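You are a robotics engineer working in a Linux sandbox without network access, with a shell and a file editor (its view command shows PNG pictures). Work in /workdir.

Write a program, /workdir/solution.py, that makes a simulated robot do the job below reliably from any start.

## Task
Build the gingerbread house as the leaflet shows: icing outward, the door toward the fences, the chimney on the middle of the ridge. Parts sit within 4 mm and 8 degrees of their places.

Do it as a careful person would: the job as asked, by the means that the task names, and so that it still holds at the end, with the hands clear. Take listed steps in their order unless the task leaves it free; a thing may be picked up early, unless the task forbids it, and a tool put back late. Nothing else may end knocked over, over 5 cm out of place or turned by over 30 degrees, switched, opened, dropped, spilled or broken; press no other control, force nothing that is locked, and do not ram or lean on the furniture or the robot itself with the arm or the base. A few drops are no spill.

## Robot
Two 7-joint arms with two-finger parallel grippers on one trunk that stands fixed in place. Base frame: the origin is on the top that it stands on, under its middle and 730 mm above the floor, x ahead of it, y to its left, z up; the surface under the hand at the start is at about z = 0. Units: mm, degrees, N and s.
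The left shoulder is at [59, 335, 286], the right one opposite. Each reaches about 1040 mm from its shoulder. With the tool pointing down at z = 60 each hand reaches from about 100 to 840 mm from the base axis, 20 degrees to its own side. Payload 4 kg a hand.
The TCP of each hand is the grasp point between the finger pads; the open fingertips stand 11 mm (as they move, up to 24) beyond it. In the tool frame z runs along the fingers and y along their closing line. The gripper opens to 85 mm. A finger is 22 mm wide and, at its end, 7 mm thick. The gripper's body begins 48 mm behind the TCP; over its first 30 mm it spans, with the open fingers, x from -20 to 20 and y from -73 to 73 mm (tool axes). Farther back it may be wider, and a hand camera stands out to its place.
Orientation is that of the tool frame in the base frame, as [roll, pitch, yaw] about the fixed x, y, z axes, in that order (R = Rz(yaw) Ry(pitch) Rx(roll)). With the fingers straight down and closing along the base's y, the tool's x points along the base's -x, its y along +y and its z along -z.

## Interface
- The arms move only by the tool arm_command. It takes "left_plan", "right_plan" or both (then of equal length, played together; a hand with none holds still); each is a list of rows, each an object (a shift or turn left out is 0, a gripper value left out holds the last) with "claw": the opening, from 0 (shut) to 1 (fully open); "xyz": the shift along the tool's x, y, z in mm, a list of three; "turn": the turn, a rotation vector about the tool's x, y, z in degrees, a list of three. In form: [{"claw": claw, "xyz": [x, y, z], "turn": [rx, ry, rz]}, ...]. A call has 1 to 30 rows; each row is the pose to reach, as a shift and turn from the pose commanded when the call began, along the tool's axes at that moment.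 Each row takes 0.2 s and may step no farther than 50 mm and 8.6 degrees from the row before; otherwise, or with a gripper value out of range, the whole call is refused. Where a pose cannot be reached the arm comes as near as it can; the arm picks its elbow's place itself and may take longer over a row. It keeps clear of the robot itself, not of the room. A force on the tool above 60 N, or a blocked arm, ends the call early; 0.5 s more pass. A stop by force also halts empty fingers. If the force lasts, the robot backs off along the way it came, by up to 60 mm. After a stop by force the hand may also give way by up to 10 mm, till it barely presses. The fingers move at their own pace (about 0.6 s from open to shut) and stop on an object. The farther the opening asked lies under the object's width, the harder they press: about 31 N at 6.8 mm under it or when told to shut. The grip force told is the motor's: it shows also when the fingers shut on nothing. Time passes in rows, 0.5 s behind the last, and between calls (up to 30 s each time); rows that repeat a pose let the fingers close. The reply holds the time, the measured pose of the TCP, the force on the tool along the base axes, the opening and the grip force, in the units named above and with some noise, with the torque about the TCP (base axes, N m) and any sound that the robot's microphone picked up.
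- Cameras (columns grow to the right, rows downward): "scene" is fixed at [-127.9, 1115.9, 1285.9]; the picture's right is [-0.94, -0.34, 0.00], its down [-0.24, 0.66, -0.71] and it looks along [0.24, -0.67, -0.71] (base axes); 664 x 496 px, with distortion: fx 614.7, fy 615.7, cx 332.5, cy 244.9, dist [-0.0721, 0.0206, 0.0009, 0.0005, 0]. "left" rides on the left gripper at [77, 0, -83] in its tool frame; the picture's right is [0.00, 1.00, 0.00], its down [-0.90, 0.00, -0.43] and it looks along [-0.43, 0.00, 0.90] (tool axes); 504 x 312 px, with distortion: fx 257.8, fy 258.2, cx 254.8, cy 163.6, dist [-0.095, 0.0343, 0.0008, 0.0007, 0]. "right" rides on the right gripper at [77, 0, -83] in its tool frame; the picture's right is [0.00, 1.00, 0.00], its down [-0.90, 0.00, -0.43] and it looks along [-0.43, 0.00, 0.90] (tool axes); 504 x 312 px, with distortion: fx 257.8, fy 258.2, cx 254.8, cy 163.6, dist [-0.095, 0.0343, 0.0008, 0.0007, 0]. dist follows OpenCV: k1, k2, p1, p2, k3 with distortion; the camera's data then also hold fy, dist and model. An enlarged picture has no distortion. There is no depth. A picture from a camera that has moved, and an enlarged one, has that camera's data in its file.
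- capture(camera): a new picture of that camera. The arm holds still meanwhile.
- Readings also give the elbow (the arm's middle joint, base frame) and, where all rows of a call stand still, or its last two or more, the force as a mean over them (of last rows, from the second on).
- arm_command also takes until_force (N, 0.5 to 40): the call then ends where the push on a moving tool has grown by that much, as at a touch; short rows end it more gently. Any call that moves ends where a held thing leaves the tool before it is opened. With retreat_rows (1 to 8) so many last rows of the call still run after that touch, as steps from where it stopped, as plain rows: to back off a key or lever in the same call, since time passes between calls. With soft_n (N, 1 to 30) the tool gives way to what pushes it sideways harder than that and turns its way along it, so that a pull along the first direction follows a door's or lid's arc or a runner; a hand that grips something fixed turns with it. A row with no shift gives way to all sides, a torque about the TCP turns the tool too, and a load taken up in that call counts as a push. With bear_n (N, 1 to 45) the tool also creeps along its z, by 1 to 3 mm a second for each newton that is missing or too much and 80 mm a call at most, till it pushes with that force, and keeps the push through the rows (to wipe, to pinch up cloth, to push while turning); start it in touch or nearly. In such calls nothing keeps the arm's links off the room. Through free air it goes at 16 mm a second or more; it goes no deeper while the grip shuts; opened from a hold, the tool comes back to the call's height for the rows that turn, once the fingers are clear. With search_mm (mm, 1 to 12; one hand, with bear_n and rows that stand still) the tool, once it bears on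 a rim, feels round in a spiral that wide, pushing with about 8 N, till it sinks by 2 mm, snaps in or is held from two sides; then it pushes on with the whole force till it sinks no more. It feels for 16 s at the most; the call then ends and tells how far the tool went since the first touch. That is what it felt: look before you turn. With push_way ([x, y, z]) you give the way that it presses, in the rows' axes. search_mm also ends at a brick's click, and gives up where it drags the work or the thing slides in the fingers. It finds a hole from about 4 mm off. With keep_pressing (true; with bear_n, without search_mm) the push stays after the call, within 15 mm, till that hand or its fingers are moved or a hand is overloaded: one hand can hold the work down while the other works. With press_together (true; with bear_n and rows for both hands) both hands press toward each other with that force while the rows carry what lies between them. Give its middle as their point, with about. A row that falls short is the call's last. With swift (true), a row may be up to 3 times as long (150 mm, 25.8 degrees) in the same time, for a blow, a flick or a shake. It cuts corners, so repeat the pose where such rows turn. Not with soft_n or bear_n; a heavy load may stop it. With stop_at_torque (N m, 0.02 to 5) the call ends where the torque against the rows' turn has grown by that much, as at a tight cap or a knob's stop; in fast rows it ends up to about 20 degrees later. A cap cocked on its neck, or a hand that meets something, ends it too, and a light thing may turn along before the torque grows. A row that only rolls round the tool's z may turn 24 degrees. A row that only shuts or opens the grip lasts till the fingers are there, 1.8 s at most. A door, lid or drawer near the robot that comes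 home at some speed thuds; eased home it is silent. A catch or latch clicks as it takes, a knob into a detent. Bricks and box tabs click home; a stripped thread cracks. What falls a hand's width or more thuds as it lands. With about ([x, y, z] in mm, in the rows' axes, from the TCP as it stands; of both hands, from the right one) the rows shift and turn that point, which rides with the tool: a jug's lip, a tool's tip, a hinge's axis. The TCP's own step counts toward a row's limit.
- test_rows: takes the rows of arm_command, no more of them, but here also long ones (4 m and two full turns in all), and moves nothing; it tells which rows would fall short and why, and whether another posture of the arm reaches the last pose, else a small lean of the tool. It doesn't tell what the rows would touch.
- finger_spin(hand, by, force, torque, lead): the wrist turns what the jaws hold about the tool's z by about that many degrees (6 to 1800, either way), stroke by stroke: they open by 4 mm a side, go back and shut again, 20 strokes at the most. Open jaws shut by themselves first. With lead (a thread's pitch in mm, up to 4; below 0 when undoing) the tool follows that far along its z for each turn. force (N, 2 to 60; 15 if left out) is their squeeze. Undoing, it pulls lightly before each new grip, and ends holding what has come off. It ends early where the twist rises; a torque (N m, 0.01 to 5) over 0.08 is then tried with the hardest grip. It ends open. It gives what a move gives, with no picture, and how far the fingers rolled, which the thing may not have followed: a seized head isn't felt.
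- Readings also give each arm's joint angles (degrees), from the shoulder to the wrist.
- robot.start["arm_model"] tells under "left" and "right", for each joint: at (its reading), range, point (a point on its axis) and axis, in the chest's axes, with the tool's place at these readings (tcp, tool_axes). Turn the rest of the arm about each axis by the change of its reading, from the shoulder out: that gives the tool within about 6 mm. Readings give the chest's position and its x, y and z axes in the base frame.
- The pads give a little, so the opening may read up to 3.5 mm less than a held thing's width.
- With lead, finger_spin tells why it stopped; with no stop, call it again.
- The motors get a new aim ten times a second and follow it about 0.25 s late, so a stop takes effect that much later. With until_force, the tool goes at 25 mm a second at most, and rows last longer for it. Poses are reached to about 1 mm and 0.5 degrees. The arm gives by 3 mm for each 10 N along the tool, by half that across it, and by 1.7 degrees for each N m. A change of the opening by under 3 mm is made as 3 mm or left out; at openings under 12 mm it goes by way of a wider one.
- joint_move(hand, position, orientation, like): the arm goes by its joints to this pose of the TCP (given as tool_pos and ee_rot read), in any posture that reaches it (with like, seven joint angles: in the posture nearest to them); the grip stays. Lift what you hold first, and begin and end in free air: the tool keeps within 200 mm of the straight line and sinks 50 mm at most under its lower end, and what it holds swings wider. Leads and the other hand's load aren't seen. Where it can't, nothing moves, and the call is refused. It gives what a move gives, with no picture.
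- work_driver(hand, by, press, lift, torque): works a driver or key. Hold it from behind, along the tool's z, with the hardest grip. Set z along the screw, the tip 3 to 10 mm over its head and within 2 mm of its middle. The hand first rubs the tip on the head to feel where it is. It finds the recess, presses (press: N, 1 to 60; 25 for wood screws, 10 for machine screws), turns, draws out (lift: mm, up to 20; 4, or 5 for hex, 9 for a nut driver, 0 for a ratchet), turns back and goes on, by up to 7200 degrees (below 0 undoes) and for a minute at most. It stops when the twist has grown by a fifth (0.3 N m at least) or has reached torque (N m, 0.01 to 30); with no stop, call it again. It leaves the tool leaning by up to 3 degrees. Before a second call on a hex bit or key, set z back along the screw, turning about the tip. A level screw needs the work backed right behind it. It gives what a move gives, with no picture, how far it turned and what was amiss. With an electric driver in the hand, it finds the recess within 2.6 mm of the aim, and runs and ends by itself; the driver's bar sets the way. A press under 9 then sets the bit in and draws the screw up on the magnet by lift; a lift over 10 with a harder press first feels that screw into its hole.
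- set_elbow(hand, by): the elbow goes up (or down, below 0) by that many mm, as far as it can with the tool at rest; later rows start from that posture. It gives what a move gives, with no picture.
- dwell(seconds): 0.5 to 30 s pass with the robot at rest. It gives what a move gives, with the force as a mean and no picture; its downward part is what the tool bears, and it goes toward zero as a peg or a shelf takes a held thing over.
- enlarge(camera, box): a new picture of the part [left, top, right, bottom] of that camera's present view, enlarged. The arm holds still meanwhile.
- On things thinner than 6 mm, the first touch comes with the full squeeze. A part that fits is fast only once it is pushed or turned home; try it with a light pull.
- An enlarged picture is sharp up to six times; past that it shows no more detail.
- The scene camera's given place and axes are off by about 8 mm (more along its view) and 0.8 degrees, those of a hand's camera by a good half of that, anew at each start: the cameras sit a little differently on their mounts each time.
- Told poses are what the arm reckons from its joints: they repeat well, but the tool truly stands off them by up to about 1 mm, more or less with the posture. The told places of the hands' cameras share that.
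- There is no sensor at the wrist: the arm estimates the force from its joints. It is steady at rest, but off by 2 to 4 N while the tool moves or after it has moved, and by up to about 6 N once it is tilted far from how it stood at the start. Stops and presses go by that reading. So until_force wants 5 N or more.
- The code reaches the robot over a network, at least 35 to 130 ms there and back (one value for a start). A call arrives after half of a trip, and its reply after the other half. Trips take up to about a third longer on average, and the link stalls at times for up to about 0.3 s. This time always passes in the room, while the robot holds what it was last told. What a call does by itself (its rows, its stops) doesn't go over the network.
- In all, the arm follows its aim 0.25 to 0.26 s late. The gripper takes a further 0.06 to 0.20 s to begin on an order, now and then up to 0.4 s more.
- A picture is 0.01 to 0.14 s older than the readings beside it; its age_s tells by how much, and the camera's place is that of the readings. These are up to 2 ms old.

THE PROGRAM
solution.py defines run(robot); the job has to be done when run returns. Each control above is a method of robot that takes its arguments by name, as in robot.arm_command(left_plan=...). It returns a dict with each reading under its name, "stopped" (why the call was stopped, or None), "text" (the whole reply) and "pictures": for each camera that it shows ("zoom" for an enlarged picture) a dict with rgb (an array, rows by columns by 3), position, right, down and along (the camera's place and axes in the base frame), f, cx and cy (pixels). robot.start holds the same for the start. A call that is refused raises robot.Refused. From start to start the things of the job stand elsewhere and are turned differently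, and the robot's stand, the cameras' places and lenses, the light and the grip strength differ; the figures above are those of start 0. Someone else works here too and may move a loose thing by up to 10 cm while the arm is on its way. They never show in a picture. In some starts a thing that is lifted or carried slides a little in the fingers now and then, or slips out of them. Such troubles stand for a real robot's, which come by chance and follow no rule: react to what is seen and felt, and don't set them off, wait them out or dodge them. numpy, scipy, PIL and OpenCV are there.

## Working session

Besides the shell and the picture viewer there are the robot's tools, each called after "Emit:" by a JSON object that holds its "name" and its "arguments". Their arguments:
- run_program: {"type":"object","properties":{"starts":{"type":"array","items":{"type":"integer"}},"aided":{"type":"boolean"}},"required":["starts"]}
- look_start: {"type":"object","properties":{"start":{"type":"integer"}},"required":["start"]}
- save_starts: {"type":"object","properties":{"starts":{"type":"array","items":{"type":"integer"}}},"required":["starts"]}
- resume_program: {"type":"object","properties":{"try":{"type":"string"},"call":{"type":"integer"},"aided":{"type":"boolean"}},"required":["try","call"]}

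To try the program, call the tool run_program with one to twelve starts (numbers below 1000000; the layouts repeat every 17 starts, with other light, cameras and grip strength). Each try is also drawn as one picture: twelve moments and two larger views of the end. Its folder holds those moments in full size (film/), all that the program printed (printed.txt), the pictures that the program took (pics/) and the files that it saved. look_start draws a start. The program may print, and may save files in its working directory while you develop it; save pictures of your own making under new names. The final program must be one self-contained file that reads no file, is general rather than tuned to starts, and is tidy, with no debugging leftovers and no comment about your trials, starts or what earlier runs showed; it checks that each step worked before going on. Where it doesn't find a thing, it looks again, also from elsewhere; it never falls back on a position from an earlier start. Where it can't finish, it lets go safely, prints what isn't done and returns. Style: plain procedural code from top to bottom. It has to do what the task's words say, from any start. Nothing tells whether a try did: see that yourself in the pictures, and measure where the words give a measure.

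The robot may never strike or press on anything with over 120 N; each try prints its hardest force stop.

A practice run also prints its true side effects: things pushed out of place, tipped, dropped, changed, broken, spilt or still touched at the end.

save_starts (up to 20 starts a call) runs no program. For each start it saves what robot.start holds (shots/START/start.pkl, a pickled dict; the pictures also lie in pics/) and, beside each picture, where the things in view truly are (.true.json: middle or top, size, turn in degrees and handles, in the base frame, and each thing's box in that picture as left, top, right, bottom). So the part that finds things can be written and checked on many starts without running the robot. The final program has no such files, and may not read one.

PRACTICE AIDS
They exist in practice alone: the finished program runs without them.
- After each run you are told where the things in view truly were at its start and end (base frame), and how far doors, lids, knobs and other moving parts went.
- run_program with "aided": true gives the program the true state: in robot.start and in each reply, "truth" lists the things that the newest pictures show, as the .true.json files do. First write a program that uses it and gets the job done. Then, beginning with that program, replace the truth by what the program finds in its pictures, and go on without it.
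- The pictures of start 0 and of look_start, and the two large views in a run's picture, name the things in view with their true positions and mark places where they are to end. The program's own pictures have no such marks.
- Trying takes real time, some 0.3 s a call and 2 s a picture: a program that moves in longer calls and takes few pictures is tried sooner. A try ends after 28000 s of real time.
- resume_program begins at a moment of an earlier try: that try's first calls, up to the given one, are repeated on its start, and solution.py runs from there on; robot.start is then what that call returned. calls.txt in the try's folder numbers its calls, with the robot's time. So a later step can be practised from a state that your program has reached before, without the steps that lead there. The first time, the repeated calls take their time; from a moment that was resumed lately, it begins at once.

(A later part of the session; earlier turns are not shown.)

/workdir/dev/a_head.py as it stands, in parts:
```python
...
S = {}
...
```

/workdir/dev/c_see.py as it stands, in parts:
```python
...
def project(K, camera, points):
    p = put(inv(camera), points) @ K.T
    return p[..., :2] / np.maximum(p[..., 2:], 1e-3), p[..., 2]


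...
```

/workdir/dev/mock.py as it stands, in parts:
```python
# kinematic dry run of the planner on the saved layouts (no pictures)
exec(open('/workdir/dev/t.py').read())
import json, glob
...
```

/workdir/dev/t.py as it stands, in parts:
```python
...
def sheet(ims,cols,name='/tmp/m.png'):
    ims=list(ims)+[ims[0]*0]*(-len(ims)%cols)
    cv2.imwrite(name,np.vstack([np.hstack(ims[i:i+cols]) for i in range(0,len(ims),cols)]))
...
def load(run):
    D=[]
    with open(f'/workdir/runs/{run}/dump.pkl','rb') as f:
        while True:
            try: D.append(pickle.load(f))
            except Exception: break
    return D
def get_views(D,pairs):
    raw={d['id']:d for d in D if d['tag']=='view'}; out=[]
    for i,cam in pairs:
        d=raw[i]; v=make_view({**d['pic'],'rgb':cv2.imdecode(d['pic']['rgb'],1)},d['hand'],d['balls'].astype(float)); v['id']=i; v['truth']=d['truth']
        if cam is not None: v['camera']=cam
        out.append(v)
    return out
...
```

Emit:
{"name": "run_program", "arguments": {"starts": [0,5,10,16,1,2,3,4,8,11,12,14], "aided": true}}

```text
start 0: the program ran to its end; ended at 728 s after 454 calls; force stops 0; side effects: none; picture: runs/016_start0/film.png
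truly, at the start (base frame, mm): door gable middle [470.0, 240.0, 76.0], turned -90.0 degrees; window gable middle [472.0, -300.0, 76.0], turned -90.0 degrees; gingerbread wall middle [412.0, 230.0, 49.0], turned -90.0 degrees; gingerbread wall middle [412.0, -290.0, 49.0], turned -90.0 degrees; gingerbread fir middle [357.0, 290.0, 53.0], turned -90.0 degrees; gingerbread fir middle [357.0, -350.0, 53.0], turned -90.0 degrees; gingerbread fence middle [357.0, 180.0, 32.0], turned -90.0 degrees; gingerbread fence middle [357.0, -240.0, 32.0], turned -90.0 degrees; gingerbread roof middle [220.0, 216.0, 25.0], turned 135.0 degrees; gingerbread roof middle [220.0, -282.0, 25.0], turned -8.0 degrees; gingerbread chimney middle [181.0, 346.0, 17.0], turned 172.0 degrees; candy lamp middle [267.0, -385.0, 50.0], turned -90.0 degrees; gingerbread leaflet middle [640.0, 44.0, 133.0], turned -97.0 degrees; red t-shirt middle [669.0, -317.0, 31.0], its own corners (two of the hem, then the upper outer ends) [[646.0, -346.0, 1.0], [654.0, -283.0, 1.0], [645.0, -230.0, 1.0], [707.0, -356.0, 1.0]], the middle of its top edge [681.0, -295.0, 58.0], 20% lying open; slotted base middle [332.0, -30.0, 23.0], turned -90.0 degrees; pastry board middle [357.0, -30.0, 13.0], turned -90.0 degrees
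truly, at the end (base frame, mm): door gable middle [316.0, -30.0, 84.0], turned -90.0 degrees; window gable middle [417.0, -30.0, 84.0], turned 90.0 degrees; gingerbread wall middle [367.0, 26.0, 57.0], turned 180.0 degrees; gingerbread wall middle [368.0, -87.0, 57.0], turned 0.0 degrees; gingerbread fir middle [282.0, 68.0, 61.0], turned -89.0 degrees; gingerbread fir middle [282.0, -128.0, 61.0], turned -90.0 degrees; gingerbread fence middle [357.0, 180.0, 32.0], turned -90.0 degrees; gingerbread fence middle [357.0, -240.0, 32.0], turned -90.0 degrees; gingerbread roof middle [367.0, 14.0, 127.0], turned 90.0 degrees; gingerbread roof middle [368.0, -74.0, 127.0], turned -90.0 degrees; gingerbread chimney middle [368.0, -30.0, 170.0], turned 90.0 degrees; candy lamp middle [267.0, -385.0, 50.0], turned -90.0 degrees; spider plant middle [590.0, 636.0, 376.0], turned -90.0 degrees
truly, parts that move: top right linen drawer slides from 0 (shut) to 304 (open) mm: 0 at the start, 0 to 0 on the way, 0 at the end
lamp: the fingers missed it
lamp: the fingers missed it
lamp: it has been moved
lamp: it has been moved
lamp: it has been moved
lamp: the fingers missed it
giving up at the lamp
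Not done: lamp, left fence, right fence

start 5: the program ran to its end; ended at 580 s after 349 calls; force stops 0; side effects: none; picture: runs/016_start5/film.png
truly, at the start (base frame, mm): door gable middle [420.0, 240.0, 76.0], turned -90.0 degrees; window gable middle [422.0, -300.0, 76.0], turned -90.0 degrees; gingerbread wall middle [362.0, 230.0, 49.0], turned -90.0 degrees; gingerbread wall middle [362.0, -290.0, 49.0], turned -90.0 degrees; gingerbread fir middle [307.0, 290.0, 53.0], turned -90.0 degrees; gingerbread fir middle [307.0, -350.0, 53.0], turned -90.0 degrees; gingerbread fence middle [307.0, 180.0, 32.0], turned -90.0 degrees; gingerbread fence middle [307.0, -240.0, 32.0], turned -90.0 degrees; gingerbread roof middle [162.0, 184.0, 25.0], turned 9.0 degrees; gingerbread roof middle [217.0, -265.0, 25.0], turned 0.0 degrees; gingerbread chimney middle [132.0, 284.0, 17.0], turned -135.0 degrees; candy lamp middle [217.0, -385.0, 50.0], turned -90.0 degrees; red t-shirt middle [619.0, -317.0, 31.0], its own corners (two of the hem, then the upper outer ends) [[596.0, -346.0, 1.0], [604.0, -283.0, 1.0], [595.0, -230.0, 1.0], [657.0, -356.0, 1.0]], the middle of its top edge [631.0, -295.0, 58.0], 20% lying open; gingerbread leaflet middle [596.0, 60.0, 133.0], turned -91.0 degrees; slotted base middle [282.0, -30.0, 23.0], turned -90.0 degrees; pastry board middle [307.0, -30.0, 13.0], turned -90.0 degrees
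truly, at the end (base frame, mm): door gable middle [266.0, -30.0, 84.0], turned -90.0 degrees; window gable middle [367.0, -30.0, 84.0], turned 90.0 degrees; gingerbread wall middle [317.0, -86.0, 57.0], turned 0.0 degrees; gingerbread fir middle [307.0, 290.0, 53.0], turned -90.0 degrees; gingerbread fir middle [307.0, -350.0, 53.0], turned -90.0 degrees; gingerbread fence middle [307.0, 180.0, 32.0], turned -90.0 degrees; gingerbread fence middle [307.0, -240.0, 32.0], turned -90.0 degrees; gingerbread roof middle [317.0, 14.0, 127.0], turned -90.0 degrees; gingerbread roof middle [318.0, -74.0, 127.0], turned 90.0 degrees; gingerbread chimney middle [124.0, 134.0, 17.0], turned 124.0 degrees; candy lamp middle [217.0, -385.0, 50.0], turned -90.0 degrees; slotted base middle [282.0, -30.0, 23.0], turned -90.0 degrees; pastry board middle [307.0, -30.0, 13.0], turned -90.0 degrees
right roof: the fingers missed it
chimney: it found no way there; nothing moved
chimney: there is no room to set it down
chimney: there is no way to set it down
chimney: there is no way to set it down
chimney: there is no way to set it down
chimney: there is no way to set it down
giving up at the chimney
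no way to clear the left hand
Not done: chimney, left fir, right fir, lamp, left fence, right fence

start 10: the program ran to its end; ended at 674 s after 399 calls; force stops 0; side effects: none; picture: runs/016_start10/film.png
truly, at the start (base frame, mm): door gable middle [470.0, 240.0, 76.0], turned -90.0 degrees; window gable middle [472.0, -300.0, 76.0], turned -90.0 degrees; gingerbread wall middle [412.0, 230.0, 49.0], turned -90.0 degrees; gingerbread wall middle [412.0, -290.0, 49.0], turned -90.0 degrees; gingerbread fir middle [357.0, 290.0, 53.0], turned -90.0 degrees; gingerbread fir middle [357.0, -350.0, 53.0], turned -90.0 degrees; gingerbread fence middle [357.0, 180.0, 32.0], turned -90.0 degrees; gingerbread fence middle [357.0, -240.0, 32.0], turned -90.0 degrees; gingerbread roof middle [197.0, 199.0, 23.0], turned -123.0 degrees; gingerbread roof middle [198.0, -254.0, 23.0], turned -22.0 degrees; gingerbread chimney middle [172.0, 368.0, 17.0], turned -20.0 degrees; candy lamp middle [267.0, -385.0, 50.0], turned -90.0 degrees; gingerbread leaflet middle [654.0, 37.0, 133.0], turned -93.0 degrees; slotted base middle [332.0, -30.0, 23.0], turned -90.0 degrees; pastry board middle [357.0, -30.0, 13.0], turned -90.0 degrees; red t-shirt middle [669.0, -317.0, 31.0], its own corners (two of the hem, then the upper outer ends) [[646.0, -346.0, 1.0], [654.0, -283.0, 1.0], [645.0, -230.0, 1.0], [707.0, -356.0, 1.0]], the middle of its top edge [681.0, -295.0, 58.0], 20% lying open
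truly, at the end (base frame, mm): door gable middle [315.0, -29.0, 84.0], turned -90.0 degrees; window gable middle [417.0, -30.0, 84.0], turned 90.0 degrees; gingerbread wall middle [367.0, 26.0, 57.0], turned 180.0 degrees; gingerbread wall middle [367.0, -86.0, 57.0], turned 0.0 degrees; gingerbread fir middle [357.0, 290.0, 53.0], turned -90.0 degrees; gingerbread fir middle [357.0, -350.0, 53.0], turned -90.0 degrees; gingerbread fence middle [357.0, 180.0, 32.0], turned -90.0 degrees; gingerbread fence middle [357.0, -240.0, 32.0], turned -90.0 degrees; gingerbread roof middle [367.0, 14.0, 127.0], turned -90.0 degrees; gingerbread roof middle [367.0, -74.0, 127.0], turned 90.0 degrees; gingerbread chimney middle [367.0, -30.0, 170.0], turned -90.0 degrees; candy lamp middle [267.0, -385.0, 50.0], turned -90.0 degrees; spider plant middle [590.0, 636.0, 376.0], turned -90.0 degrees
truly, parts that move: top right linen drawer slides from 0 (shut) to 304 (open) mm: 0 at the start, 0 to 0 on the way, 0 at the end
left roof: it slipped out of the fingers
chimney: it cannot be made out in the fingers
chimney: it cannot be made out in the fingers
chimney: it cannot be made out in the fingers
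chimney: it cannot be made out in the fingers
chimney: it cannot be made out in the fingers
chimney: it cannot be made out in the fingers
giving up at the chimney
Not done: chimney, left fir, right fir, lamp, left fence, right fence

start 16: the program ran to its end; ended at 592 s after 334 calls; force stops 0; side effects: none; picture: runs/016_start16/film.png
truly, at the start (base frame, mm): door gable middle [470.0, 290.0, 76.0], turned -90.0 degrees; window gable middle [472.0, -250.0, 76.0], turned -90.0 degrees; gingerbread wall middle [412.0, 280.0, 49.0], turned -90.0 degrees; gingerbread wall middle [412.0, -240.0, 49.0], turned -90.0 degrees; gingerbread fir middle [357.0, 340.0, 53.0], turned -90.0 degrees; gingerbread fir middle [357.0, -300.0, 53.0], turned -90.0 degrees; gingerbread fence middle [357.0, 230.0, 32.0], turned -90.0 degrees; gingerbread fence middle [357.0, -190.0, 32.0], turned -90.0 degrees; gingerbread roof middle [237.0, 287.0, 25.0], turned 40.0 degrees; gingerbread roof middle [204.0, -209.0, 24.0], turned 168.0 degrees; gingerbread chimney middle [185.0, 427.0, 17.0], turned 155.0 degrees; candy lamp middle [267.0, -335.0, 50.0], turned -90.0 degrees; gingerbread leaflet middle [642.0, 61.0, 133.0], turned -81.0 degrees; slotted base middle [332.0, 20.0, 23.0], turned -90.0 degrees; pastry board middle [357.0, 20.0, 13.0], turned -90.0 degrees; red t-shirt middle [669.0, -267.0, 31.0], its own corners (two of the hem, then the upper outer ends) [[646.0, -296.0, 1.0], [654.0, -233.0, 1.0], [645.0, -180.0, 1.0], [707.0, -306.0, 1.0]], the middle of its top edge [681.0, -245.0, 58.0], 20% lying open
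truly, at the end (base frame, mm): door gable middle [315.0, 20.0, 84.0], turned -90.0 degrees; window gable middle [417.0, 21.0, 84.0], turned 90.0 degrees; gingerbread wall middle [367.0, 76.0, 57.0], turned 180.0 degrees; gingerbread wall middle [367.0, -37.0, 57.0], turned 0.0 degrees; gingerbread fir middle [357.0, 340.0, 53.0], turned -90.0 degrees; gingerbread fir middle [357.0, -300.0, 53.0], turned -90.0 degrees; gingerbread fence middle [357.0, 230.0, 32.0], turned -90.0 degrees; gingerbread fence middle [357.0, -190.0, 32.0], turned -90.0 degrees; gingerbread roof middle [367.0, 64.0, 127.0], turned 91.0 degrees; gingerbread roof middle [366.0, -24.0, 127.0], turned -89.0 degrees; gingerbread chimney middle [185.0, 428.0, 17.0], turned 154.0 degrees; candy lamp middle [267.0, -335.0, 50.0], turned -90.0 degrees; spider plant middle [590.0, 686.0, 376.0], turned -90.0 degrees
truly, parts that move: top right linen drawer slides from 0 (shut) to 304 (open) mm: 0 at the start, 0 to 0 on the way, 0 at the end
chimney: no free way for the left hand
chimney: no free way for the left hand
chimney: no free way for the left hand
chimney: no free way for the left hand
chimney: no free way for the left hand
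chimney: no free way for the left hand
giving up at the chimney
Not done: chimney, left fir, right fir, lamp, left fence, right fence

start 1: the program ran to its end; ended at 688 s after 424 calls; force stops 0; side effects: none; picture: runs/016_start1/film.png
truly, at the start (base frame, mm): door gable middle [470.0, 240.0, 76.0], turned -90.0 degrees; window gable middle [472.0, -300.0, 76.0], turned -90.0 degrees; gingerbread wall middle [412.0, 230.0, 49.0], turned -90.0 degrees; gingerbread wall middle [412.0, -290.0, 49.0], turned -90.0 degrees; gingerbread fir middle [357.0, 290.0, 53.0], turned -90.0 degrees; gingerbread fir middle [357.0, -350.0, 53.0], turned -90.0 degrees; gingerbread fence middle [357.0, 180.0, 32.0], turned -90.0 degrees; gingerbread fence middle [357.0, -240.0, 32.0], turned -90.0 degrees; gingerbread roof middle [260.0, 180.0, 25.0], turned 85.0 degrees; gingerbread roof middle [222.0, -282.0, 25.0], turned -125.0 degrees; gingerbread chimney middle [359.0, 350.0, 36.0], turned -33.0 degrees; candy lamp middle [267.0, -385.0, 50.0], turned -90.0 degrees; red t-shirt middle [669.0, -317.0, 31.0], its own corners (two of the hem, then the upper outer ends) [[646.0, -346.0, 1.0], [654.0, -282.0, 1.0], [646.0, -230.0, 6.0], [707.0, -356.0, 1.0]], the middle of its top edge [681.0, -296.0, 58.0], 19% lying open; gingerbread leaflet middle [638.0, -24.0, 133.0], turned -85.0 degrees; slotted base middle [332.0, -30.0, 23.0], turned -90.0 degrees; pastry board middle [357.0, -30.0, 13.0], turned -90.0 degrees
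truly, at the end (base frame, mm): door gable middle [315.0, -30.0, 84.0], turned -90.0 degrees; window gable middle [417.0, -30.0, 84.0], turned 90.0 degrees; gingerbread wall middle [367.0, 27.0, 57.0], turned 180.0 degrees; gingerbread wall middle [367.0, -87.0, 57.0], turned 0.0 degrees; gingerbread fir middle [282.0, 68.0, 61.0], turned -90.0 degrees; gingerbread fir middle [282.0, -128.0, 61.0], turned -90.0 degrees; gingerbread fence middle [357.0, 180.0, 32.0], turned -90.0 degrees; gingerbread fence middle [357.0, -240.0, 32.0], turned -90.0 degrees; gingerbread roof middle [367.0, 14.0, 127.0], turned 90.0 degrees; gingerbread roof middle [367.0, -74.0, 127.0], turned -90.0 degrees; gingerbread chimney middle [367.0, -30.0, 170.0], turned -90.0 degrees; candy lamp middle [267.0, -385.0, 50.0], turned -90.0 degrees; spider plant middle [590.0, 636.0, 376.0], turned -90.0 degrees
truly, parts that move: top right linen drawer slides from 0 (shut) to 304 (open) mm: 0 at the start, 0 to 0 on the way, 0 at the end
lamp: the fingers missed it
lamp: the fingers missed it
lamp: the fingers missed it
lamp: the fingers missed it
lamp: it has been moved
lamp: it has been moved
giving up at the lamp
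Not done: lamp, left fence, right fence

start 2: the program ran to its end; ended at 595 s after 339 calls; force stops 0; side effects: none; picture: runs/016_start2/film.png
truly, at the start (base frame, mm): door gable middle [470.0, 240.0, 76.0], turned -90.0 degrees; window gable middle [472.0, -300.0, 76.0], turned -90.0 degrees; gingerbread wall middle [412.0, 230.0, 49.0], turned -90.0 degrees; gingerbread wall middle [412.0, -290.0, 49.0], turned -90.0 degrees; gingerbread fir middle [357.0, 290.0, 53.0], turned -90.0 degrees; gingerbread fir middle [357.0, -350.0, 53.0], turned -90.0 degrees; gingerbread fence middle [357.0, 180.0, 32.0], turned -90.0 degrees; gingerbread fence middle [357.0, -240.0, 32.0], turned -90.0 degrees; gingerbread roof middle [260.0, 171.0, 25.0], turned -81.0 degrees; gingerbread roof middle [202.0, -254.0, 24.0], turned 135.0 degrees; gingerbread chimney middle [375.0, 356.0, 36.0], turned -31.0 degrees; candy lamp middle [267.0, -385.0, 50.0], turned -90.0 degrees; gingerbread leaflet middle [654.0, 13.0, 133.0], turned -94.0 degrees; slotted base middle [332.0, -30.0, 23.0], turned -90.0 degrees; pastry board middle [357.0, -30.0, 13.0], turned -90.0 degrees; red t-shirt middle [669.0, -317.0, 31.0], its own corners (two of the hem, then the upper outer ends) [[646.0, -346.0, 1.0], [654.0, -283.0, 1.0], [645.0, -230.0, 1.0], [707.0, -356.0, 1.0]], the middle of its top edge [681.0, -295.0, 58.0], 20% lying open
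truly, at the end (base frame, mm): door gable middle [316.0, -30.0, 84.0], turned -90.0 degrees; window gable middle [417.0, -30.0, 84.0], turned 90.0 degrees; gingerbread wall middle [367.0, 26.0, 57.0], turned 180.0 degrees; gingerbread wall middle [367.0, -86.0, 57.0], turned 0.0 degrees; gingerbread fir middle [357.0, 290.0, 53.0], turned -90.0 degrees; gingerbread fir middle [357.0, -350.0, 53.0], turned -90.0 degrees; gingerbread fence middle [357.0, 180.0, 32.0], turned -90.0 degrees; gingerbread roof middle [367.0, 14.0, 127.0], turned -90.0 degrees; gingerbread roof middle [366.0, -74.0, 127.0], turned 90.0 degrees; gingerbread chimney middle [375.0, 357.0, 36.0], turned -31.0 degrees; candy lamp middle [267.0, -385.0, 50.0], turned -90.0 degrees; spider plant middle [590.0, 636.0, 376.0], turned -90.0 degrees
truly, parts that move: top right linen drawer slides from 0 (shut) to 304 (open) mm: 0 at the start, 0 to 0 on the way, 0 at the end; high right linen drawer slides from 0 (shut) to 304 (open) mm: 0 at the start, 0 to 0 on the way, 0 at the end
chimney: it cannot be made out in the fingers
chimney: it cannot be made out in the fingers
chimney: it cannot be made out in the fingers
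chimney: it cannot be made out in the fingers
chimney: it cannot be made out in the fingers
chimney: it cannot be made out in the fingers
giving up at the chimney
Not done: chimney, left fir, right fir, lamp, left fence, right fence

start 3: the program ran to its end; ended at 561 s after 342 calls; force stops 0; side effects: none; picture: runs/016_start3/film.png
truly, at the start (base frame, mm): door gable middle [470.0, 240.0, 76.0], turned -90.0 degrees; window gable middle [472.0, -300.0, 76.0], turned -90.0 degrees; gingerbread wall middle [412.0, 230.0, 49.0], turned -90.0 degrees; gingerbread wall middle [412.0, -290.0, 49.0], turned -90.0 degrees; gingerbread fir middle [357.0, 290.0, 53.0], turned -90.0 degrees; gingerbread fir middle [357.0, -350.0, 53.0], turned -90.0 degrees; gingerbread fence middle [357.0, 180.0, 32.0], turned -90.0 degrees; gingerbread fence middle [357.0, -240.0, 32.0], turned -90.0 degrees; gingerbread roof middle [212.0, 216.0, 25.0], turned 158.0 degrees; gingerbread roof middle [230.0, -267.0, 25.0], turned -110.0 degrees; gingerbread chimney middle [357.0, 361.0, 36.0], turned 62.0 degrees; slotted base middle [332.0, -30.0, 23.0], turned -90.0 degrees; gingerbread leaflet middle [649.0, -31.0, 133.0], turned -88.0 degrees; pastry board middle [357.0, -30.0, 13.0], turned -90.0 degrees; red t-shirt middle [669.0, -317.0, 31.0], its own corners (two of the hem, then the upper outer ends) [[646.0, -346.0, 1.0], [654.0, -283.0, 1.0], [645.0, -230.0, 4.0], [707.0, -356.0, 1.0]], the middle of its top edge [681.0, -296.0, 58.0], 19% lying open
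truly, at the end (base frame, mm): door gable middle [315.0, -30.0, 84.0], turned -90.0 degrees; window gable middle [417.0, -30.0, 84.0], turned 90.0 degrees; gingerbread wall middle [368.0, 25.0, 57.0], turned -180.0 degrees; gingerbread wall middle [367.0, -86.0, 57.0], turned 0.0 degrees; gingerbread fir middle [357.0, 290.0, 53.0], turned -90.0 degrees; gingerbread fir middle [357.0, -350.0, 53.0], turned -90.0 degrees; gingerbread fence middle [357.0, -240.0, 32.0], turned -90.0 degrees; gingerbread roof middle [367.0, 14.0, 127.0], turned 90.0 degrees; gingerbread roof middle [367.0, -74.0, 127.0], turned -90.0 degrees; gingerbread chimney middle [358.0, 362.0, 36.0], turned 63.0 degrees; candy lamp middle [267.0, -385.0, 50.0], turned -90.0 degrees; spider plant middle [590.0, 636.0, 376.0], turned -90.0 degrees
truly, parts that move: top right linen drawer slides from 0 (shut) to 304 (open) mm: 0 at the start, 0 to 0 on the way, 0 at the end; high right linen drawer slides from 0 (shut) to 304 (open) mm: 0 at the start, 0 to 0 on the way, 0 at the end
chimney: it cannot be made out in the fingers
chimney: it cannot be made out in the fingers
chimney: it cannot be made out in the fingers
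chimney: it cannot be made out in the fingers
chimney: it cannot be made out in the fingers
chimney: it cannot be made out in the fingers
giving up at the chimney
Not done: chimney, left fir, right fir, lamp, left fence, right fence

start 4: the program ran to its end; ended at 803 s after 512 calls; force stops 0; side effects: none; picture: runs/016_start4/film.png
truly, at the start (base frame, mm): door gable middle [470.0, 240.0, 76.0], turned -90.0 degrees; window gable middle [472.0, -300.0, 76.0], turned -90.0 degrees; gingerbread wall middle [412.0, 230.0, 49.0], turned -90.0 degrees; gingerbread wall middle [412.0, -290.0, 49.0], turned -90.0 degrees; gingerbread fir middle [357.0, 290.0, 53.0], turned -90.0 degrees; gingerbread fir middle [357.0, -350.0, 53.0], turned -90.0 degrees; gingerbread fence middle [357.0, 180.0, 32.0], turned -90.0 degrees; gingerbread fence middle [357.0, -240.0, 32.0], turned -90.0 degrees; gingerbread roof middle [201.0, 233.0, 24.0], turned -66.0 degrees; gingerbread roof middle [250.0, -274.0, 25.0], turned 45.0 degrees; gingerbread chimney middle [262.0, 356.0, 36.0], turned 165.0 degrees; candy lamp middle [267.0, -385.0, 50.0], turned -90.0 degrees; red t-shirt middle [669.0, -317.0, 31.0], its own corners (two of the hem, then the upper outer ends) [[646.0, -346.0, 1.0], [654.0, -283.0, 1.0], [645.0, -230.0, 5.0], [707.0, -356.0, 1.0]], the middle of its top edge [682.0, -296.0, 58.0], 19% lying open; gingerbread leaflet middle [666.0, -17.0, 133.0], turned -88.0 degrees; slotted base middle [332.0, -30.0, 23.0], turned -90.0 degrees; pastry board middle [357.0, -30.0, 13.0], turned -90.0 degrees
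truly, at the end (base frame, mm): door gable middle [317.0, -29.0, 84.0], turned -90.0 degrees; window gable middle [418.0, -30.0, 84.0], turned 90.0 degrees; gingerbread wall middle [367.0, 26.0, 57.0], turned 180.0 degrees; gingerbread wall middle [367.0, -86.0, 57.0], turned 0.0 degrees; gingerbread fir middle [282.0, 68.0, 61.0], turned -90.0 degrees; gingerbread fir middle [282.0, -128.0, 61.0], turned -90.0 degrees; gingerbread fence middle [245.0, 25.0, 40.0], turned -90.0 degrees; gingerbread fence middle [245.0, -85.0, 40.0], turned -90.0 degrees; gingerbread roof middle [369.0, 14.0, 127.0], turned -90.0 degrees; gingerbread roof middle [369.0, -74.0, 127.0], turned 90.0 degrees; gingerbread chimney middle [369.0, -30.0, 170.0], turned 90.0 degrees; spider plant middle [590.0, 636.0, 376.0], turned -90.0 degrees
truly, parts that move: top right linen drawer slides from 0 (shut) to 304 (open) mm: 0 at the start, 0 to 0 on the way, 0 at the end
lamp: it does not go in
The house is built.

start 8: the program ran to its end; ended at 828 s after 541 calls; force stops 0; side effects: none; picture: runs/016_start8/film.png
truly, at the start (base frame, mm): door gable middle [470.0, 240.0, 76.0], turned -90.0 degrees; window gable middle [472.0, -300.0, 76.0], turned -90.0 degrees; gingerbread wall middle [412.0, 230.0, 49.0], turned -90.0 degrees; gingerbread wall middle [412.0, -290.0, 49.0], turned -90.0 degrees; gingerbread fir middle [357.0, 290.0, 53.0], turned -90.0 degrees; gingerbread fir middle [357.0, -350.0, 53.0], turned -90.0 degrees; gingerbread fence middle [357.0, 180.0, 32.0], turned -90.0 degrees; gingerbread fence middle [357.0, -240.0, 32.0], turned -90.0 degrees; gingerbread roof middle [261.0, 239.0, 25.0], turned -87.0 degrees; gingerbread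 roof middle [252.0, -262.0, 25.0], turned -166.0 degrees; gingerbread chimney middle [224.0, 150.0, 36.0], turned -95.0 degrees; candy lamp middle [267.0, -385.0, 50.0], turned -90.0 degrees; gingerbread leaflet middle [650.0, 56.0, 133.0], turned -97.0 degrees; slotted base middle [332.0, -30.0, 23.0], turned -90.0 degrees; pastry board middle [357.0, -30.0, 13.0], turned -90.0 degrees; red t-shirt middle [669.0, -317.0, 31.0], its own corners (two of the hem, then the upper outer ends) [[646.0, -346.0, 1.0], [654.0, -283.0, 1.0], [645.0, -230.0, 1.0], [707.0, -356.0, 1.0]], the middle of its top edge [681.0, -295.0, 58.0], 20% lying open
truly, at the end (base frame, mm): door gable middle [317.0, -30.0, 84.0], turned -90.0 degrees; window gable middle [418.0, -30.0, 84.0], turned 90.0 degrees; gingerbread wall middle [367.0, 26.0, 57.0], turned 180.0 degrees; gingerbread wall middle [367.0, -86.0, 57.0], turned 0.0 degrees; gingerbread fir middle [282.0, 68.0, 61.0], turned -90.0 degrees; gingerbread fir middle [282.0, -128.0, 61.0], turned -90.0 degrees; gingerbread fence middle [245.0, 25.0, 40.0], turned -91.0 degrees; gingerbread fence middle [246.0, -85.0, 40.0], turned -90.0 degrees; gingerbread roof middle [369.0, 14.0, 127.0], turned -90.0 degrees; gingerbread roof middle [370.0, -74.0, 127.0], turned -90.0 degrees; gingerbread chimney middle [369.0, -30.0, 170.0], turned -90.0 degrees; candy lamp middle [279.0, 10.0, 58.0], turned 26.0 degrees
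truly, parts that move: top right linen drawer slides from 0 (shut) to 304 (open) mm: 0 at the start, 0 to 0 on the way, 0 at the end
The house is built.

start 11: the program ran to its end; ended at 810 s after 514 calls; force stops 0; side effects: none; picture: runs/016_start11/film.png
truly, at the start (base frame, mm): door gable middle [420.0, 290.0, 76.0], turned -90.0 degrees; window gable middle [422.0, -250.0, 76.0], turned -90.0 degrees; gingerbread wall middle [362.0, 280.0, 49.0], turned -90.0 degrees; gingerbread wall middle [362.0, -240.0, 49.0], turned -90.0 degrees; gingerbread fir middle [307.0, 340.0, 53.0], turned -90.0 degrees; gingerbread fir middle [307.0, -300.0, 53.0], turned -90.0 degrees; gingerbread fence middle [307.0, 230.0, 32.0], turned -90.0 degrees; gingerbread fence middle [307.0, -190.0, 32.0], turned -90.0 degrees; gingerbread roof middle [237.0, 382.0, 25.0], turned -7.0 degrees; gingerbread roof middle [217.0, -215.0, 25.0], turned 0.0 degrees; gingerbread chimney middle [355.0, 419.0, 36.0], turned -160.0 degrees; candy lamp middle [217.0, -335.0, 50.0], turned -90.0 degrees; gingerbread leaflet middle [568.0, 71.0, 133.0], turned -91.0 degrees; red t-shirt middle [619.0, -267.0, 31.0], its own corners (two of the hem, then the upper outer ends) [[596.0, -296.0, 1.0], [604.0, -233.0, 1.0], [595.0, -180.0, 1.0], [657.0, -306.0, 1.0]], the middle of its top edge [631.0, -245.0, 58.0], 20% lying open; slotted base middle [282.0, 20.0, 23.0], turned -90.0 degrees; pastry board middle [307.0, 20.0, 13.0], turned -90.0 degrees
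truly, at the end (base frame, mm): door gable middle [267.0, 20.0, 84.0], turned -90.0 degrees; window gable middle [368.0, 20.0, 84.0], turned 90.0 degrees; gingerbread wall middle [317.0, -36.0, 57.0], turned 0.0 degrees; gingerbread fir middle [232.0, 118.0, 61.0], turned -90.0 degrees; gingerbread fir middle [232.0, -78.0, 61.0], turned -90.0 degrees; gingerbread fence middle [195.0, 75.0, 40.0], turned -90.0 degrees; gingerbread fence middle [195.0, -34.0, 40.0], turned -90.0 degrees; gingerbread roof middle [318.0, 64.0, 127.0], turned -90.0 degrees; gingerbread roof middle [320.0, -24.0, 127.0], turned 90.0 degrees; gingerbread chimney middle [318.0, 20.0, 170.0], turned 90.0 degrees; candy lamp middle [229.0, 60.0, 58.0], turned 60.0 degrees; spider plant middle [540.0, 686.0, 376.0], turned -90.0 degrees
truly, parts that move: top right linen drawer slides from 0 (shut) to 304 (open) mm: 0 at the start, 0 to 0 on the way, 0 at the end
The house is built.

start 12: the program ran to its end; ended at 781 s after 522 calls; force stops 0; side effects: none; picture: runs/016_start12/film.png
truly, at the start (base frame, mm): door gable middle [470.0, 240.0, 76.0], turned -90.0 degrees; window gable middle [472.0, -300.0, 76.0], turned -90.0 degrees; gingerbread wall middle [412.0, 230.0, 49.0], turned -90.0 degrees; gingerbread wall middle [412.0, -290.0, 49.0], turned -90.0 degrees; gingerbread fir middle [357.0, 290.0, 53.0], turned -90.0 degrees; gingerbread fir middle [357.0, -350.0, 53.0], turned -90.0 degrees; gingerbread fence middle [357.0, 180.0, 32.0], turned -90.0 degrees; gingerbread fence middle [357.0, -240.0, 32.0], turned -90.0 degrees; gingerbread roof middle [248.0, 216.0, 25.0], turned 74.0 degrees; gingerbread roof middle [232.0, -312.0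, 25.0], turned -88.0 degrees; gingerbread chimney middle [429.0, 323.0, 36.0], turned -132.0 degrees; red t-shirt middle [669.0, -317.0, 31.0], its own corners (two of the hem, then the upper outer ends) [[646.0, -346.0, 1.0], [654.0, -283.0, 1.0], [645.0, -230.0, 1.0], [707.0, -356.0, 1.0]], the middle of its top edge [681.0, -295.0, 58.0], 20% lying open; gingerbread leaflet middle [666.0, 17.0, 133.0], turned -91.0 degrees; slotted base middle [332.0, -30.0, 23.0], turned -90.0 degrees; pastry board middle [357.0, -30.0, 13.0], turned -90.0 degrees; folded blue t-shirt middle [658.0, -566.0, 31.0], turned -91.0 degrees
truly, at the end (base frame, mm): door gable middle [318.0, -30.0, 84.0], turned -90.0 degrees; window gable middle [421.0, -30.0, 84.0], turned 90.0 degrees; gingerbread wall middle [368.0, 26.0, 57.0], turned 180.0 degrees; gingerbread wall middle [368.0, -86.0, 57.0], turned 0.0 degrees; gingerbread fir middle [282.0, 68.0, 61.0], turned -90.0 degrees; gingerbread fir middle [282.0, -128.0, 61.0], turned -90.0 degrees; gingerbread fence middle [357.0, 180.0, 32.0], turned -90.0 degrees; gingerbread fence middle [357.0, -240.0, 32.0], turned -90.0 degrees; gingerbread roof middle [372.0, 14.0, 128.0], turned 90.0 degrees; gingerbread roof middle [374.0, -74.0, 128.0], turned -89.0 degrees; gingerbread chimney middle [373.0, -30.0, 170.0], turned -89.0 degrees; candy lamp middle [276.0, 17.0, 41.0], turned -64.0 degrees
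truly, parts that move: top right linen drawer slides from 0 (shut) to 304 (open) mm: 0 at the start, 0 to 0 on the way, 0 at the end; high right linen drawer slides from 0 (shut) to 304 (open) mm: 0 at the start, 0 to 0 on the way, 0 at the end
lamp: the fingers missed it
lamp: it cannot be made out in the fingers
lamp: it has turned too far in the fingers
lamp: it cannot be made out in the fingers
lamp: it has turned too far in the fingers
lamp: it cannot be made out in the fingers
giving up at the lamp
Not done: lamp, left fence, right fence

start 14: the program ran to its end; ended at 554 s after 348 calls; force stops 0; side effects: none; picture: runs/016_start14/film.png
truly, at the start (base frame, mm): door gable middle [420.0, 290.0, 76.0], turned -90.0 degrees; window gable middle [422.0, -250.0, 76.0], turned -90.0 degrees; gingerbread wall middle [362.0, 280.0, 49.0], turned -90.0 degrees; gingerbread wall middle [362.0, -240.0, 49.0], turned -90.0 degrees; gingerbread fir middle [307.0, 340.0, 53.0], turned -90.0 degrees; gingerbread fir middle [307.0, -300.0, 53.0], turned -90.0 degrees; gingerbread fence middle [307.0, 230.0, 32.0], turned -90.0 degrees; gingerbread fence middle [307.0, -190.0, 32.0], turned -90.0 degrees; gingerbread roof middle [221.0, 323.0, 25.0], turned -172.0 degrees; gingerbread roof middle [201.0, -249.0, 25.0], turned 106.0 degrees; gingerbread chimney middle [368.0, 409.0, 36.0], turned -64.0 degrees; candy lamp middle [217.0, -335.0, 50.0], turned -90.0 degrees; gingerbread leaflet middle [580.0, 10.0, 133.0], turned -88.0 degrees; slotted base middle [282.0, 20.0, 23.0], turned -90.0 degrees; pastry board middle [307.0, 20.0, 13.0], turned -90.0 degrees; red t-shirt middle [619.0, -267.0, 31.0], its own corners (two of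 the hem, then the upper outer ends) [[596.0, -296.0, 1.0], [604.0, -232.0, 1.0], [595.0, -180.0, 4.0], [657.0, -306.0, 1.0]], the middle of its top edge [631.0, -246.0, 58.0], 19% lying open
truly, at the end (base frame, mm): door gable middle [265.0, 20.0, 84.0], turned -90.0 degrees; window gable middle [367.0, 20.0, 84.0], turned 90.0 degrees; gingerbread wall middle [317.0, -36.0, 57.0], turned 0.0 degrees; gingerbread fir middle [307.0, 340.0, 53.0], turned -90.0 degrees; gingerbread fir middle [307.0, -300.0, 53.0], turned -90.0 degrees; gingerbread fence middle [307.0, 230.0, 32.0], turned -90.0 degrees; gingerbread fence middle [307.0, -190.0, 32.0], turned -90.0 degrees; gingerbread roof middle [317.0, 64.0, 127.0], turned 90.0 degrees; gingerbread roof middle [316.0, -24.0, 127.0], turned 90.0 degrees; gingerbread chimney middle [367.0, 410.0, 36.0], turned -63.0 degrees; candy lamp middle [217.0, -335.0, 50.0], turned -90.0 degrees; spider plant middle [540.0, 686.0, 376.0], turned -90.0 degrees
truly, parts that move: top right linen drawer slides from 0 (shut) to 304 (open) mm: 0 at the start, 0 to 0 on the way, 0 at the end; high right linen drawer slides from 0 (shut) to 304 (open) mm: 0 at the start, 0 to 0 on the way, 0 at the end
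chimney: it cannot be made out in the fingers
chimney: it cannot be made out in the fingers
chimney: it cannot be made out in the fingers
chimney: it cannot be made out in the fingers
chimney: it cannot be made out in the fingers
chimney: it cannot be made out in the fingers
giving up at the chimney
Not done: chimney, left fir, right fir, lamp, left fence, right fence
```

```bash
cd /workdir/runs && for s in 1 12; do echo "--- $s"; sed -n '/== lamp/,$p' 016_start$s/log.txt | cut -c1-210 | head -30; done
```

```text
--- 1
 604 == lamp call 368 real 897
 610   confirm True v[152] sure 0.79 moved [-1.1  0.7  1.5 -0.2  0.1  0. ] true [267, -385, 50] yaw -90 tilt 0 err [-1.1  0.6  1.4]
 610   grip right w 17 lean 20 yaw -120
 625   still True v153 [ 0.1 -0.9 -1.9  0.8  0.2  0. ] true [267, -385, 50] yaw -90 tilt 0 err [-0.8 -0.9 -0.6]
 628   still False v154 [ 0.  0.  0. -0.  0.  0.] true [267, -385, 50] yaw -90 tilt 0 err [-0.8 -0.9 -0.6]
 630   HITCH the fingers missed it
 634   confirm True v[155] sure 0.84 moved [ 2.7  3.   2.3  1.  -1.  -0.1] true [267, -385, 50] yaw -90 tilt 0 err [1.3 1.5 1.7]
 634   grip right w 17 lean 20 yaw -120
 638   still True v156 [ 0.1 -0.  -0.   0.  -0.1 -0. ] true [267, -385, 50] yaw -90 tilt 0 err [1.3 1.4 1.7]
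 641   still False v157 [ 0.  0.  0.  0. -0. -0.] true [267, -385, 50] yaw -90 tilt 0 err [1.3 1.4 1.7]
 642   HITCH the fingers missed it
 647   confirm True v[158] sure 0.87 moved [ 0.4  0.7  0.8 -0.2  0.2 -0.1] true [267, -385, 50] yaw -90 tilt 0 err [1.8 2.1 2.5]
 647   grip right w 17 lean 20 yaw -120
 651   still True v159 [-0.  -0.1 -0.2  0.1 -0.1 -0. ] true [267, -385, 50] yaw -90 tilt 0 err [1.7 2.  2.3]
 654   still False v160 [ 0.  0. -0.  0. -0. -0.] true [267, -385, 50] yaw -90 tilt 0 err [1.7 2.  2.3]
 656   HITCH the fingers missed it
 660   confirm True v[161] sure 0.86 moved [ 0.   0.6  0.7 -0.3  0.1 -0. ] true [267, -385, 50] yaw -90 tilt 0 err [1.8 2.8 3.1]
 660   grip right w 17 lean 20 yaw -120
 664   still True v162 [-0.1 -0.2 -0.5  0.1 -0.2 -0. ] true [267, -385, 50] yaw -90 tilt 0 err [1.6 2.5 2.5]
 667   still False v163 [0. 0. 0. 0. 0. 0.] true [267, -385, 50] yaw -90 tilt 0 err [1.6 2.5 2.5]
 668   HITCH the fingers missed it
 673   confirm True v[164] sure 0.85 moved [ 0.5 -0.   0.7  0.   0.2 -0. ] true [267, -385, 50] yaw -90 tilt 0 err [2.2 2.4 3.3]
 673   grip right w 17 lean 20 yaw -120
 677   still False v165 [ 0. -0.  0.  0.  0. -0.] true [267, -385, 50] yaw -90 tilt 0 err [2.2 2.4 3.3]
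 677   HITCH it has been moved
 681   confirm True v[166] sure 0.86 moved [ 0.1  0.5  0.4 -0.2  0.1 -0. ] true [267, -385, 50] yaw -90 tilt 0 err [2.4 3.  3.7]
 681   grip right w 17 lean 20 yaw -120
 685   still False v167 [ 0.  0.  0. -0.  0. -0.] true [267, -385, 50] yaw -90 tilt 0 err [2.4 3.  3.7]
 685   HITCH it has been moved
 685   HITCH giving up at the lamp
--- 12
 590 == lamp call 361 real 865
 597   confirm True v[146] sure 0.76 moved [-1.1  1.3  1.1 -1.1  1.7  0.2] true [267, -385, 50] yaw -90 tilt 0 err [1.1 2.1 1.1]
 597   grip right w 17 lean 20 yaw -119
 602   still True v147 [-0.3 -0.7 -1.2  0.4  0.1  0.1] true [267, -385, 50] yaw -90 tilt 0 err [ 0.9  1.1 -0.1]
 605   still False v148 [-0.  0.  0.  0.  0.  0.] true [267, -385, 50] yaw -90 tilt 0 err [ 0.9  1.1 -0.1]
 607   HITCH the fingers missed it
 611   confirm True v[149] sure 0.75 moved [ 2.  -1.   1.4 -1.5 -1.4  0.2] true [267, -385, 50] yaw -90 tilt 0 err [2.1 1.1 1.2]
 611   grip right w 17 lean 20 yaw -120
 615   still True v150 [ 0.5 -1.  -1.  -0.1 -0.8 -0. ] true [267, -385, 50] yaw -90 tilt 0 err [2.  0.2 0.2]
 618   still True v151 [ 0.5 -0.5 -0.3 -0.2 -0.4 -0. ] true [267, -385, 50] yaw -90 tilt 0 err [ 2.2 -0.1 -0. ]
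 620   squeeze True 14 16.8 6.7
 632     held v[152, 153] sure 0.62 moved [ 3.  -0.2  1.4 -0.  -0.7 -0. ] | goal [ 3.1 -0.3 79.7 -0.2 -0.7 -0.2] true [280, 8, 137] yaw 29 tilt 3 err [1.3 1.4 1.5]
 637     held v[154, 155] sure 0.54 moved [-0.3 -0.2  0.3 -0.   0.2 -0. ] | goal [-0.2 -0.4 18.5 -0.  -0.1 -0.2] true [277, 8, 75] yaw 29 tilt 3 err [1.4 1.1 2.3]
 637   lined True [-0.2 -0.4  0.5 -0.  -0.1 -0.2]
 637   #393 arm_command ['stopped in row 5 (right hand): the force on the tool changed by as much as was asked; the commanded pose now l']
 640     held v[156, 157] sure 0.60 moved [ 0.8 -0.1  0.8 -0.  -0.5 -0. ] | goal [ 0.6  0.4 15.3  0.  -0.6 -0.2] true [278, 8, 72] yaw 28 tilt 4 err [0.9 1.9 2. ]
 640   sink lamp False [ 0.6  0.4 15.3  0.  -0.6 -0.2] 7.0
 642     held v[158, 159] sure 0.56 moved [-0.1  0.1  0.2  0.  -0.   0. ] | goal [ 0.3 -0.1 19.3  0.1 -0.7 -0.2] true [277, 7, 76] yaw 28 tilt 4 err [1.6 2.4 2. ]
 643     held v[160, 161] sure 0.60 moved [-0.1  0.2 -0.1  0.   0.1  0. ] | goal [ 0.8  0.  18.1 -0.   0.1 -0.2] true [278, 8, 75] yaw 28 tilt 4 err [1.6 1.6 1.8]
 643   lined True [-0.2  0.   0.1 -0.   0.1 -0.2]
 643   #402 arm_command ['stopped in row 5 (right hand): the force on the tool changed by as much as was asked; the commanded pose now l']
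 646     held v[162, 163] sure 0.62 moved [ 0.4  0.   0.4  0.  -0.3  0. ] | goal [ 1.8  0.7 14.9 -0.1 -0.2 -0.2] true [279, 8, 72] yaw 28 tilt 5 err [1.3 2.3 1.7]
 646   sink lamp False [ 1.8  0.7 14.9 -0.1 -0.2 -0.2] 6.9
 648     held v[164, 165] sure 0.60 moved [-0.   0.2 -0.1  0.  -0.1  0. ] | goal [ 1.2  0.  17.9  0.  -0.3 -0.2] true [278, 7, 75] yaw 28 tilt 5 err [1.7 2.5 1.6]
 650     held v[166, 167] sure 0.56 moved [ 0.2 -0.1  0.3 -0.  -0.1 -0. ] | goal [-0.1 -0.3 17.8 -0.1 -0.4 -0.2] true [277, 7, 75] yaw 28 tilt 5 err [1.3 2.3 1.6]
 651     held v[168, 169] sure 0.54 moved [ 0.2 -0.1 -0.1  0.  -0.1 -0. ] | goal [-0.8  0.6 17.8  0.  -0.4 -0.2] true [276, 8, 75] yaw 28 tilt 5 err [1.6 2.1 1.5]
 651   lined True [ 0.2  0.6 -0.2  0.  -0.4 -0.2]
 651   #414 arm_command ['stopped in row 5 (right hand): the force on the tool changed by as much as was asked; the commanded pose now l']
 654     held v[170, 171] sure 0.56 moved [ 0.2 -0.2  0.3 -0.  -0.1 -0. ] | goal [-0.   1.  15.1 -0.1 -0.5 -0.3] true [277, 8, 72] yaw 28 tilt 5 err [1.3 2.5 1.8]
 654   sink lamp False [-0.   1.  15.1 -0.1 -0.5 -0.3] 6.7
```

```bash
cd /workdir/runs && for s in 4 8; do echo "--- $s"; sed -n '/== lamp/,/== left fence/p' 016_start$s/log.txt | cut -c1-200 | head -24; done
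```

```text
--- 4
 594 == lamp call 372 real 867
 601   confirm True v[154] sure 0.88 moved [-0.7  3.7  2.5  1.3  0.9 -0. ] true [267, -385, 50] yaw -90 tilt 0 err [-0.3  3.4  2.4]
 601   grip right w 17 lean 20 yaw 60
 605   still True v155 [ 0.1 -1.2 -1.9  0.7  0.5  0. ] true [267, -385, 50] yaw -90 tilt 0 err [0.  1.8 0.4]
 608   still True v156 [ 2.3 -1.9 -0.5 -1.2 -1.8 -0.1] true [267, -385, 50] yaw -90 tilt 0 err [ 1.1  0.7 -0.2]
 609   squeeze True 14 16.8 8.2
 621     held v[157, 158] sure 0.65 moved [ 2.9 -1.4  1.9 -0.8 -1.2  0. ] | goal [ 2.5 -1.3 79.9 -0.8 -1.1 -0.2] true [281, 9, 138] yaw 28 tilt 2 err [-0.1  0.3  0.3]
 627     held v[159, 160] sure 0.64 moved [ 23.4   0.5   4.2   0.  -20.    0.6] | goal [ 23.5  -0.2  22.3  -0.1 -20.1   0.3] true [279, 9, 76] yaw 28 tilt 1 err [10.5  0.8  2.4]
 630     held v[161, 162] sure 0.65 moved [-23.   -0.1   5.9  -0.2  17.3  -0.4] | goal [-22.3  -0.2  24.2  -0.2  17.1  -0.4] true [269, 10, 78] yaw 29 tilt 20 err [-1.1 -0.1  2.9]
 632     held v[163, 164] sure 0.69 moved [ 22.1  -0.2   3.2  -0.1 -18.6   0.4] | goal [ 22.6  -0.1  21.   -0.1 -18.5   0.3] true [281, 10, 74] yaw 28 tilt 3 err [ 8.6 -0.1  3.5]
 632   lined False [ 22.6  -0.1   3.   -0.1 -18.5   0.3]
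 637   HITCH it does not go in
 646     held v[165, 166] sure 0.70 moved [-22.1  -0.3   3.6  -0.2  19.   -0.4] | goal [-21.9  -0.9  81.2  -0.4  19.   -0.4] true [270, 9, 136] yaw 30 tilt 21 err [-0.5  0.2  1.5]
 652     held v[167, 168] sure 0.72 moved [ 0.2 -0.  -0.9  0.1  1.6 -0. ] | goal [-0.  -0.3 17.1 -0.2  1.8 -0.2] true [281, 10, 75] yaw 28 tilt 3 err [-0.8 -0.2  0.5]
 654     held v[169, 170] sure 0.73 moved [-0.3 -0.1 -0.1 -0.1  0.3 -0. ] | goal [ 0.4 -0.1 18.1 -0.1  0.1 -0.2] true [280, 10, 76] yaw 28 tilt 1 err [-0.5 -0.1  0.5]
 654   lined True [ 0.4 -0.1  0.1 -0.1  0.1 -0.2]
 657     held v[171, 172] sure 0.58 moved [-0.1 -0.3 -0.1 -0.2  0.5 -0. ] | goal [-0.2 -0.6  8.7 -0.4  0.5 -0.2] true [279, 10, 67] yaw 28 tilt 1 err [ 0.2 -0.4  0.1]
 659     held v[173, 174] sure 0.54 moved [-0.1  0.   0.1 -0.1  0.1  0. ] | goal [-0.  -0.4  0.2 -0.4  0.7 -0.3] true [279, 10, 58] yaw 28 tilt 1 err [ 0.5 -0.2  0.6]
 659   sink lamp True [-0.  -0.4  0.2 -0.4  0.7 -0.3] 8.1
 664   sits lamp True [0.3 1.1] v[175, 176] sure 0.52 moved [-0.3 -0.5 -0.  -0.7 -0.4 -0.1] true [279, 10, 58] yaw 28 tilt 0 err [-0.1 -0.2  0.6]
 664 == left fence call 423 real 960
--- 8
 603 == lamp call 369 real 866
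 610   confirm True v[152] sure 0.77 moved [ 0.7  0.9  1.5 -0.6 -0.4 -0. ] true [267, -385, 50] yaw -90 tilt 0 err [-0.5  1.9  1.4]
 610   grip right w 17 lean 20 yaw -120
 623   still True v153 [ 0.2 -0.5 -0.8  0.3 -0.3  0. ] true [267, -385, 50] yaw -90 tilt 0 err [-0.5  1.2  0.6]
 627   still True v154 [ 0.6 -0.2 -0.3 -0.1 -0.6  0. ] true [267, -385, 50] yaw -90 tilt 0 err [-0.3  1.   0.3]
 628   squeeze True 14 16.8 6.8
 640     held v[155, 156] sure 0.68 moved [ 1.9  0.1  1.6 -0.  -0.8  0. ] | goal [ 2.4  0.3 79.7 -0.1 -0.9  0. ] true [281, 10, 136] yaw 30 tilt 1 err [-0.6  0.9  1.8]
 646     held v[157, 158] sure 0.56 moved [ 0.2 -0.  -0.4 -0.  -0.2  0. ] | goal [ 0.5 -0.3 17.3  0.1 -0.3  0. ] true [279, 9, 75] yaw 30 tilt 0 err [-0.   1.1  0.4]
 646   lined True [ 0.5 -0.3 -0.7  0.1 -0.3  0. ]
 649     held v[159, 160] sure 0.62 moved [ 0.1 -0.3 -4.3 -0.1 -0.8 -0. ] | goal [ 0.8 -0.6  5.4  0.2 -1.2  0.1] true [279, 9, 67] yaw 30 tilt 0 err [-0.3  0.8 -3.5]
 651     held v[161, 162] sure 0.56 moved [ 2.3  0.1  3.7  0.  -1.3  0. ] | goal [ 3.  -0.   3.8  0.2 -2.4  0.1] true [279, 10, 61] yaw 30 tilt 0 err [1.1 0.3 0.8]
 651   sink lamp False [ 3.  -0.   3.8  0.2 -2.4  0.1] 8.0
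 653     held v[163, 164] sure 0.59 moved [-2.8 -0.  -5.   0.   1.2 -0. ] | goal [ 0.4 -0.5 12.   0.2 -1.2  0.1] true [279, 10, 75] yaw 30 tilt 0 err [-0.8 -0.2 -4.9]
 656     held v[165, 166] sure 0.61 moved [-0.3 -0.2  5.2 -0.1  1.1 -0. ] | goal [ 0.8  0.3 22.8  0.1  0.9  0. ] true [281, 10, 80] yaw 30 tilt 1 err [-0.9  0.7  0.8]
 658     held v[167, 168] sure 0.55 moved [ 0.2  0.5 -0.   0.2 -0.2  0. ] | goal [ 1.3 -0.  17.7  0.2 -0.2  0. ] true [280, 10, 75] yaw 30 tilt 0 err [-0.2  0.3  0.7]
 658   lined True [ 0.3 -0.  -0.3  0.2 -0.2  0. ]
 660     held v[169, 170] sure 0.63 moved [-0.3 -0.3 -4.2 -0.1 -0.4 -0. ] | goal [ 1.3  0.3  5.6  0.2 -0.6  0. ] true [280, 10, 67] yaw 30 tilt 1 err [-0.5  0.6 -3.3]
 663     held v[171, 172] sure 0.58 moved [-0.3  0.4  1.3  0.1  0.5  0. ] | goal [ 0.6 -0.3  1.   0.3 -0.1  0.1] true [280, 10, 62] yaw 30 tilt 2 err [-0.8 -0.  -3. ]
 663   sink lamp True [ 0.6 -0.3  1.   0.3 -0.1  0.1] 7.2
 668   sits lamp True [0.5 0.3] v[173, 174] sure 0.62 moved [ 0.  -0.1 -0.8 -0.4 -0.2 -0. ] true [279, 10, 58] yaw 26 tilt 0 err [0.1 0.2 0.2]
 668 == left fence call 417 real 954
```

```bash
cd /workdir/dev && cat > /tmp/s1.py <<'EOF'
exec(open('/workdir/dev/t.py').read())
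ims=[]
for run,ids in (('016_start1',[152,153,154]),('016_start12',[146,148,154,155]),('016_start4',[159,160]),('016_start8',[156,159,160])):
    D=load(run); S.update([d for d in D if d['tag']=='piece' and d['name']=='lamp'][0]['state'])
    for v in get_views(D,[(i,None) for i in ids]):
        t=[t for t in v['truth'] if t['name']=='candy lamp'][0]
        c,d=project(v['K'],v['camera'],np.array([t['centre']],float)); z=380/(100*v['K'][0,0]/d[0]); 
        im=cv2.warpAffine(v['image'][...,::-1].copy(),np.array([[z,0,190-c[0,0]*z],[0,z,190-c[0,1]*z]]),(380,380),flags=cv2.INTER_CUBIC)
        cv2.putText(im,'%s %d'%(run[9:],v['id']),(3,14),0,.5,(0,255,0),1); ims.append(im)
sheet(ims,4)
EOF
python3 /tmp/s1.py
```

```text
(no output)
```

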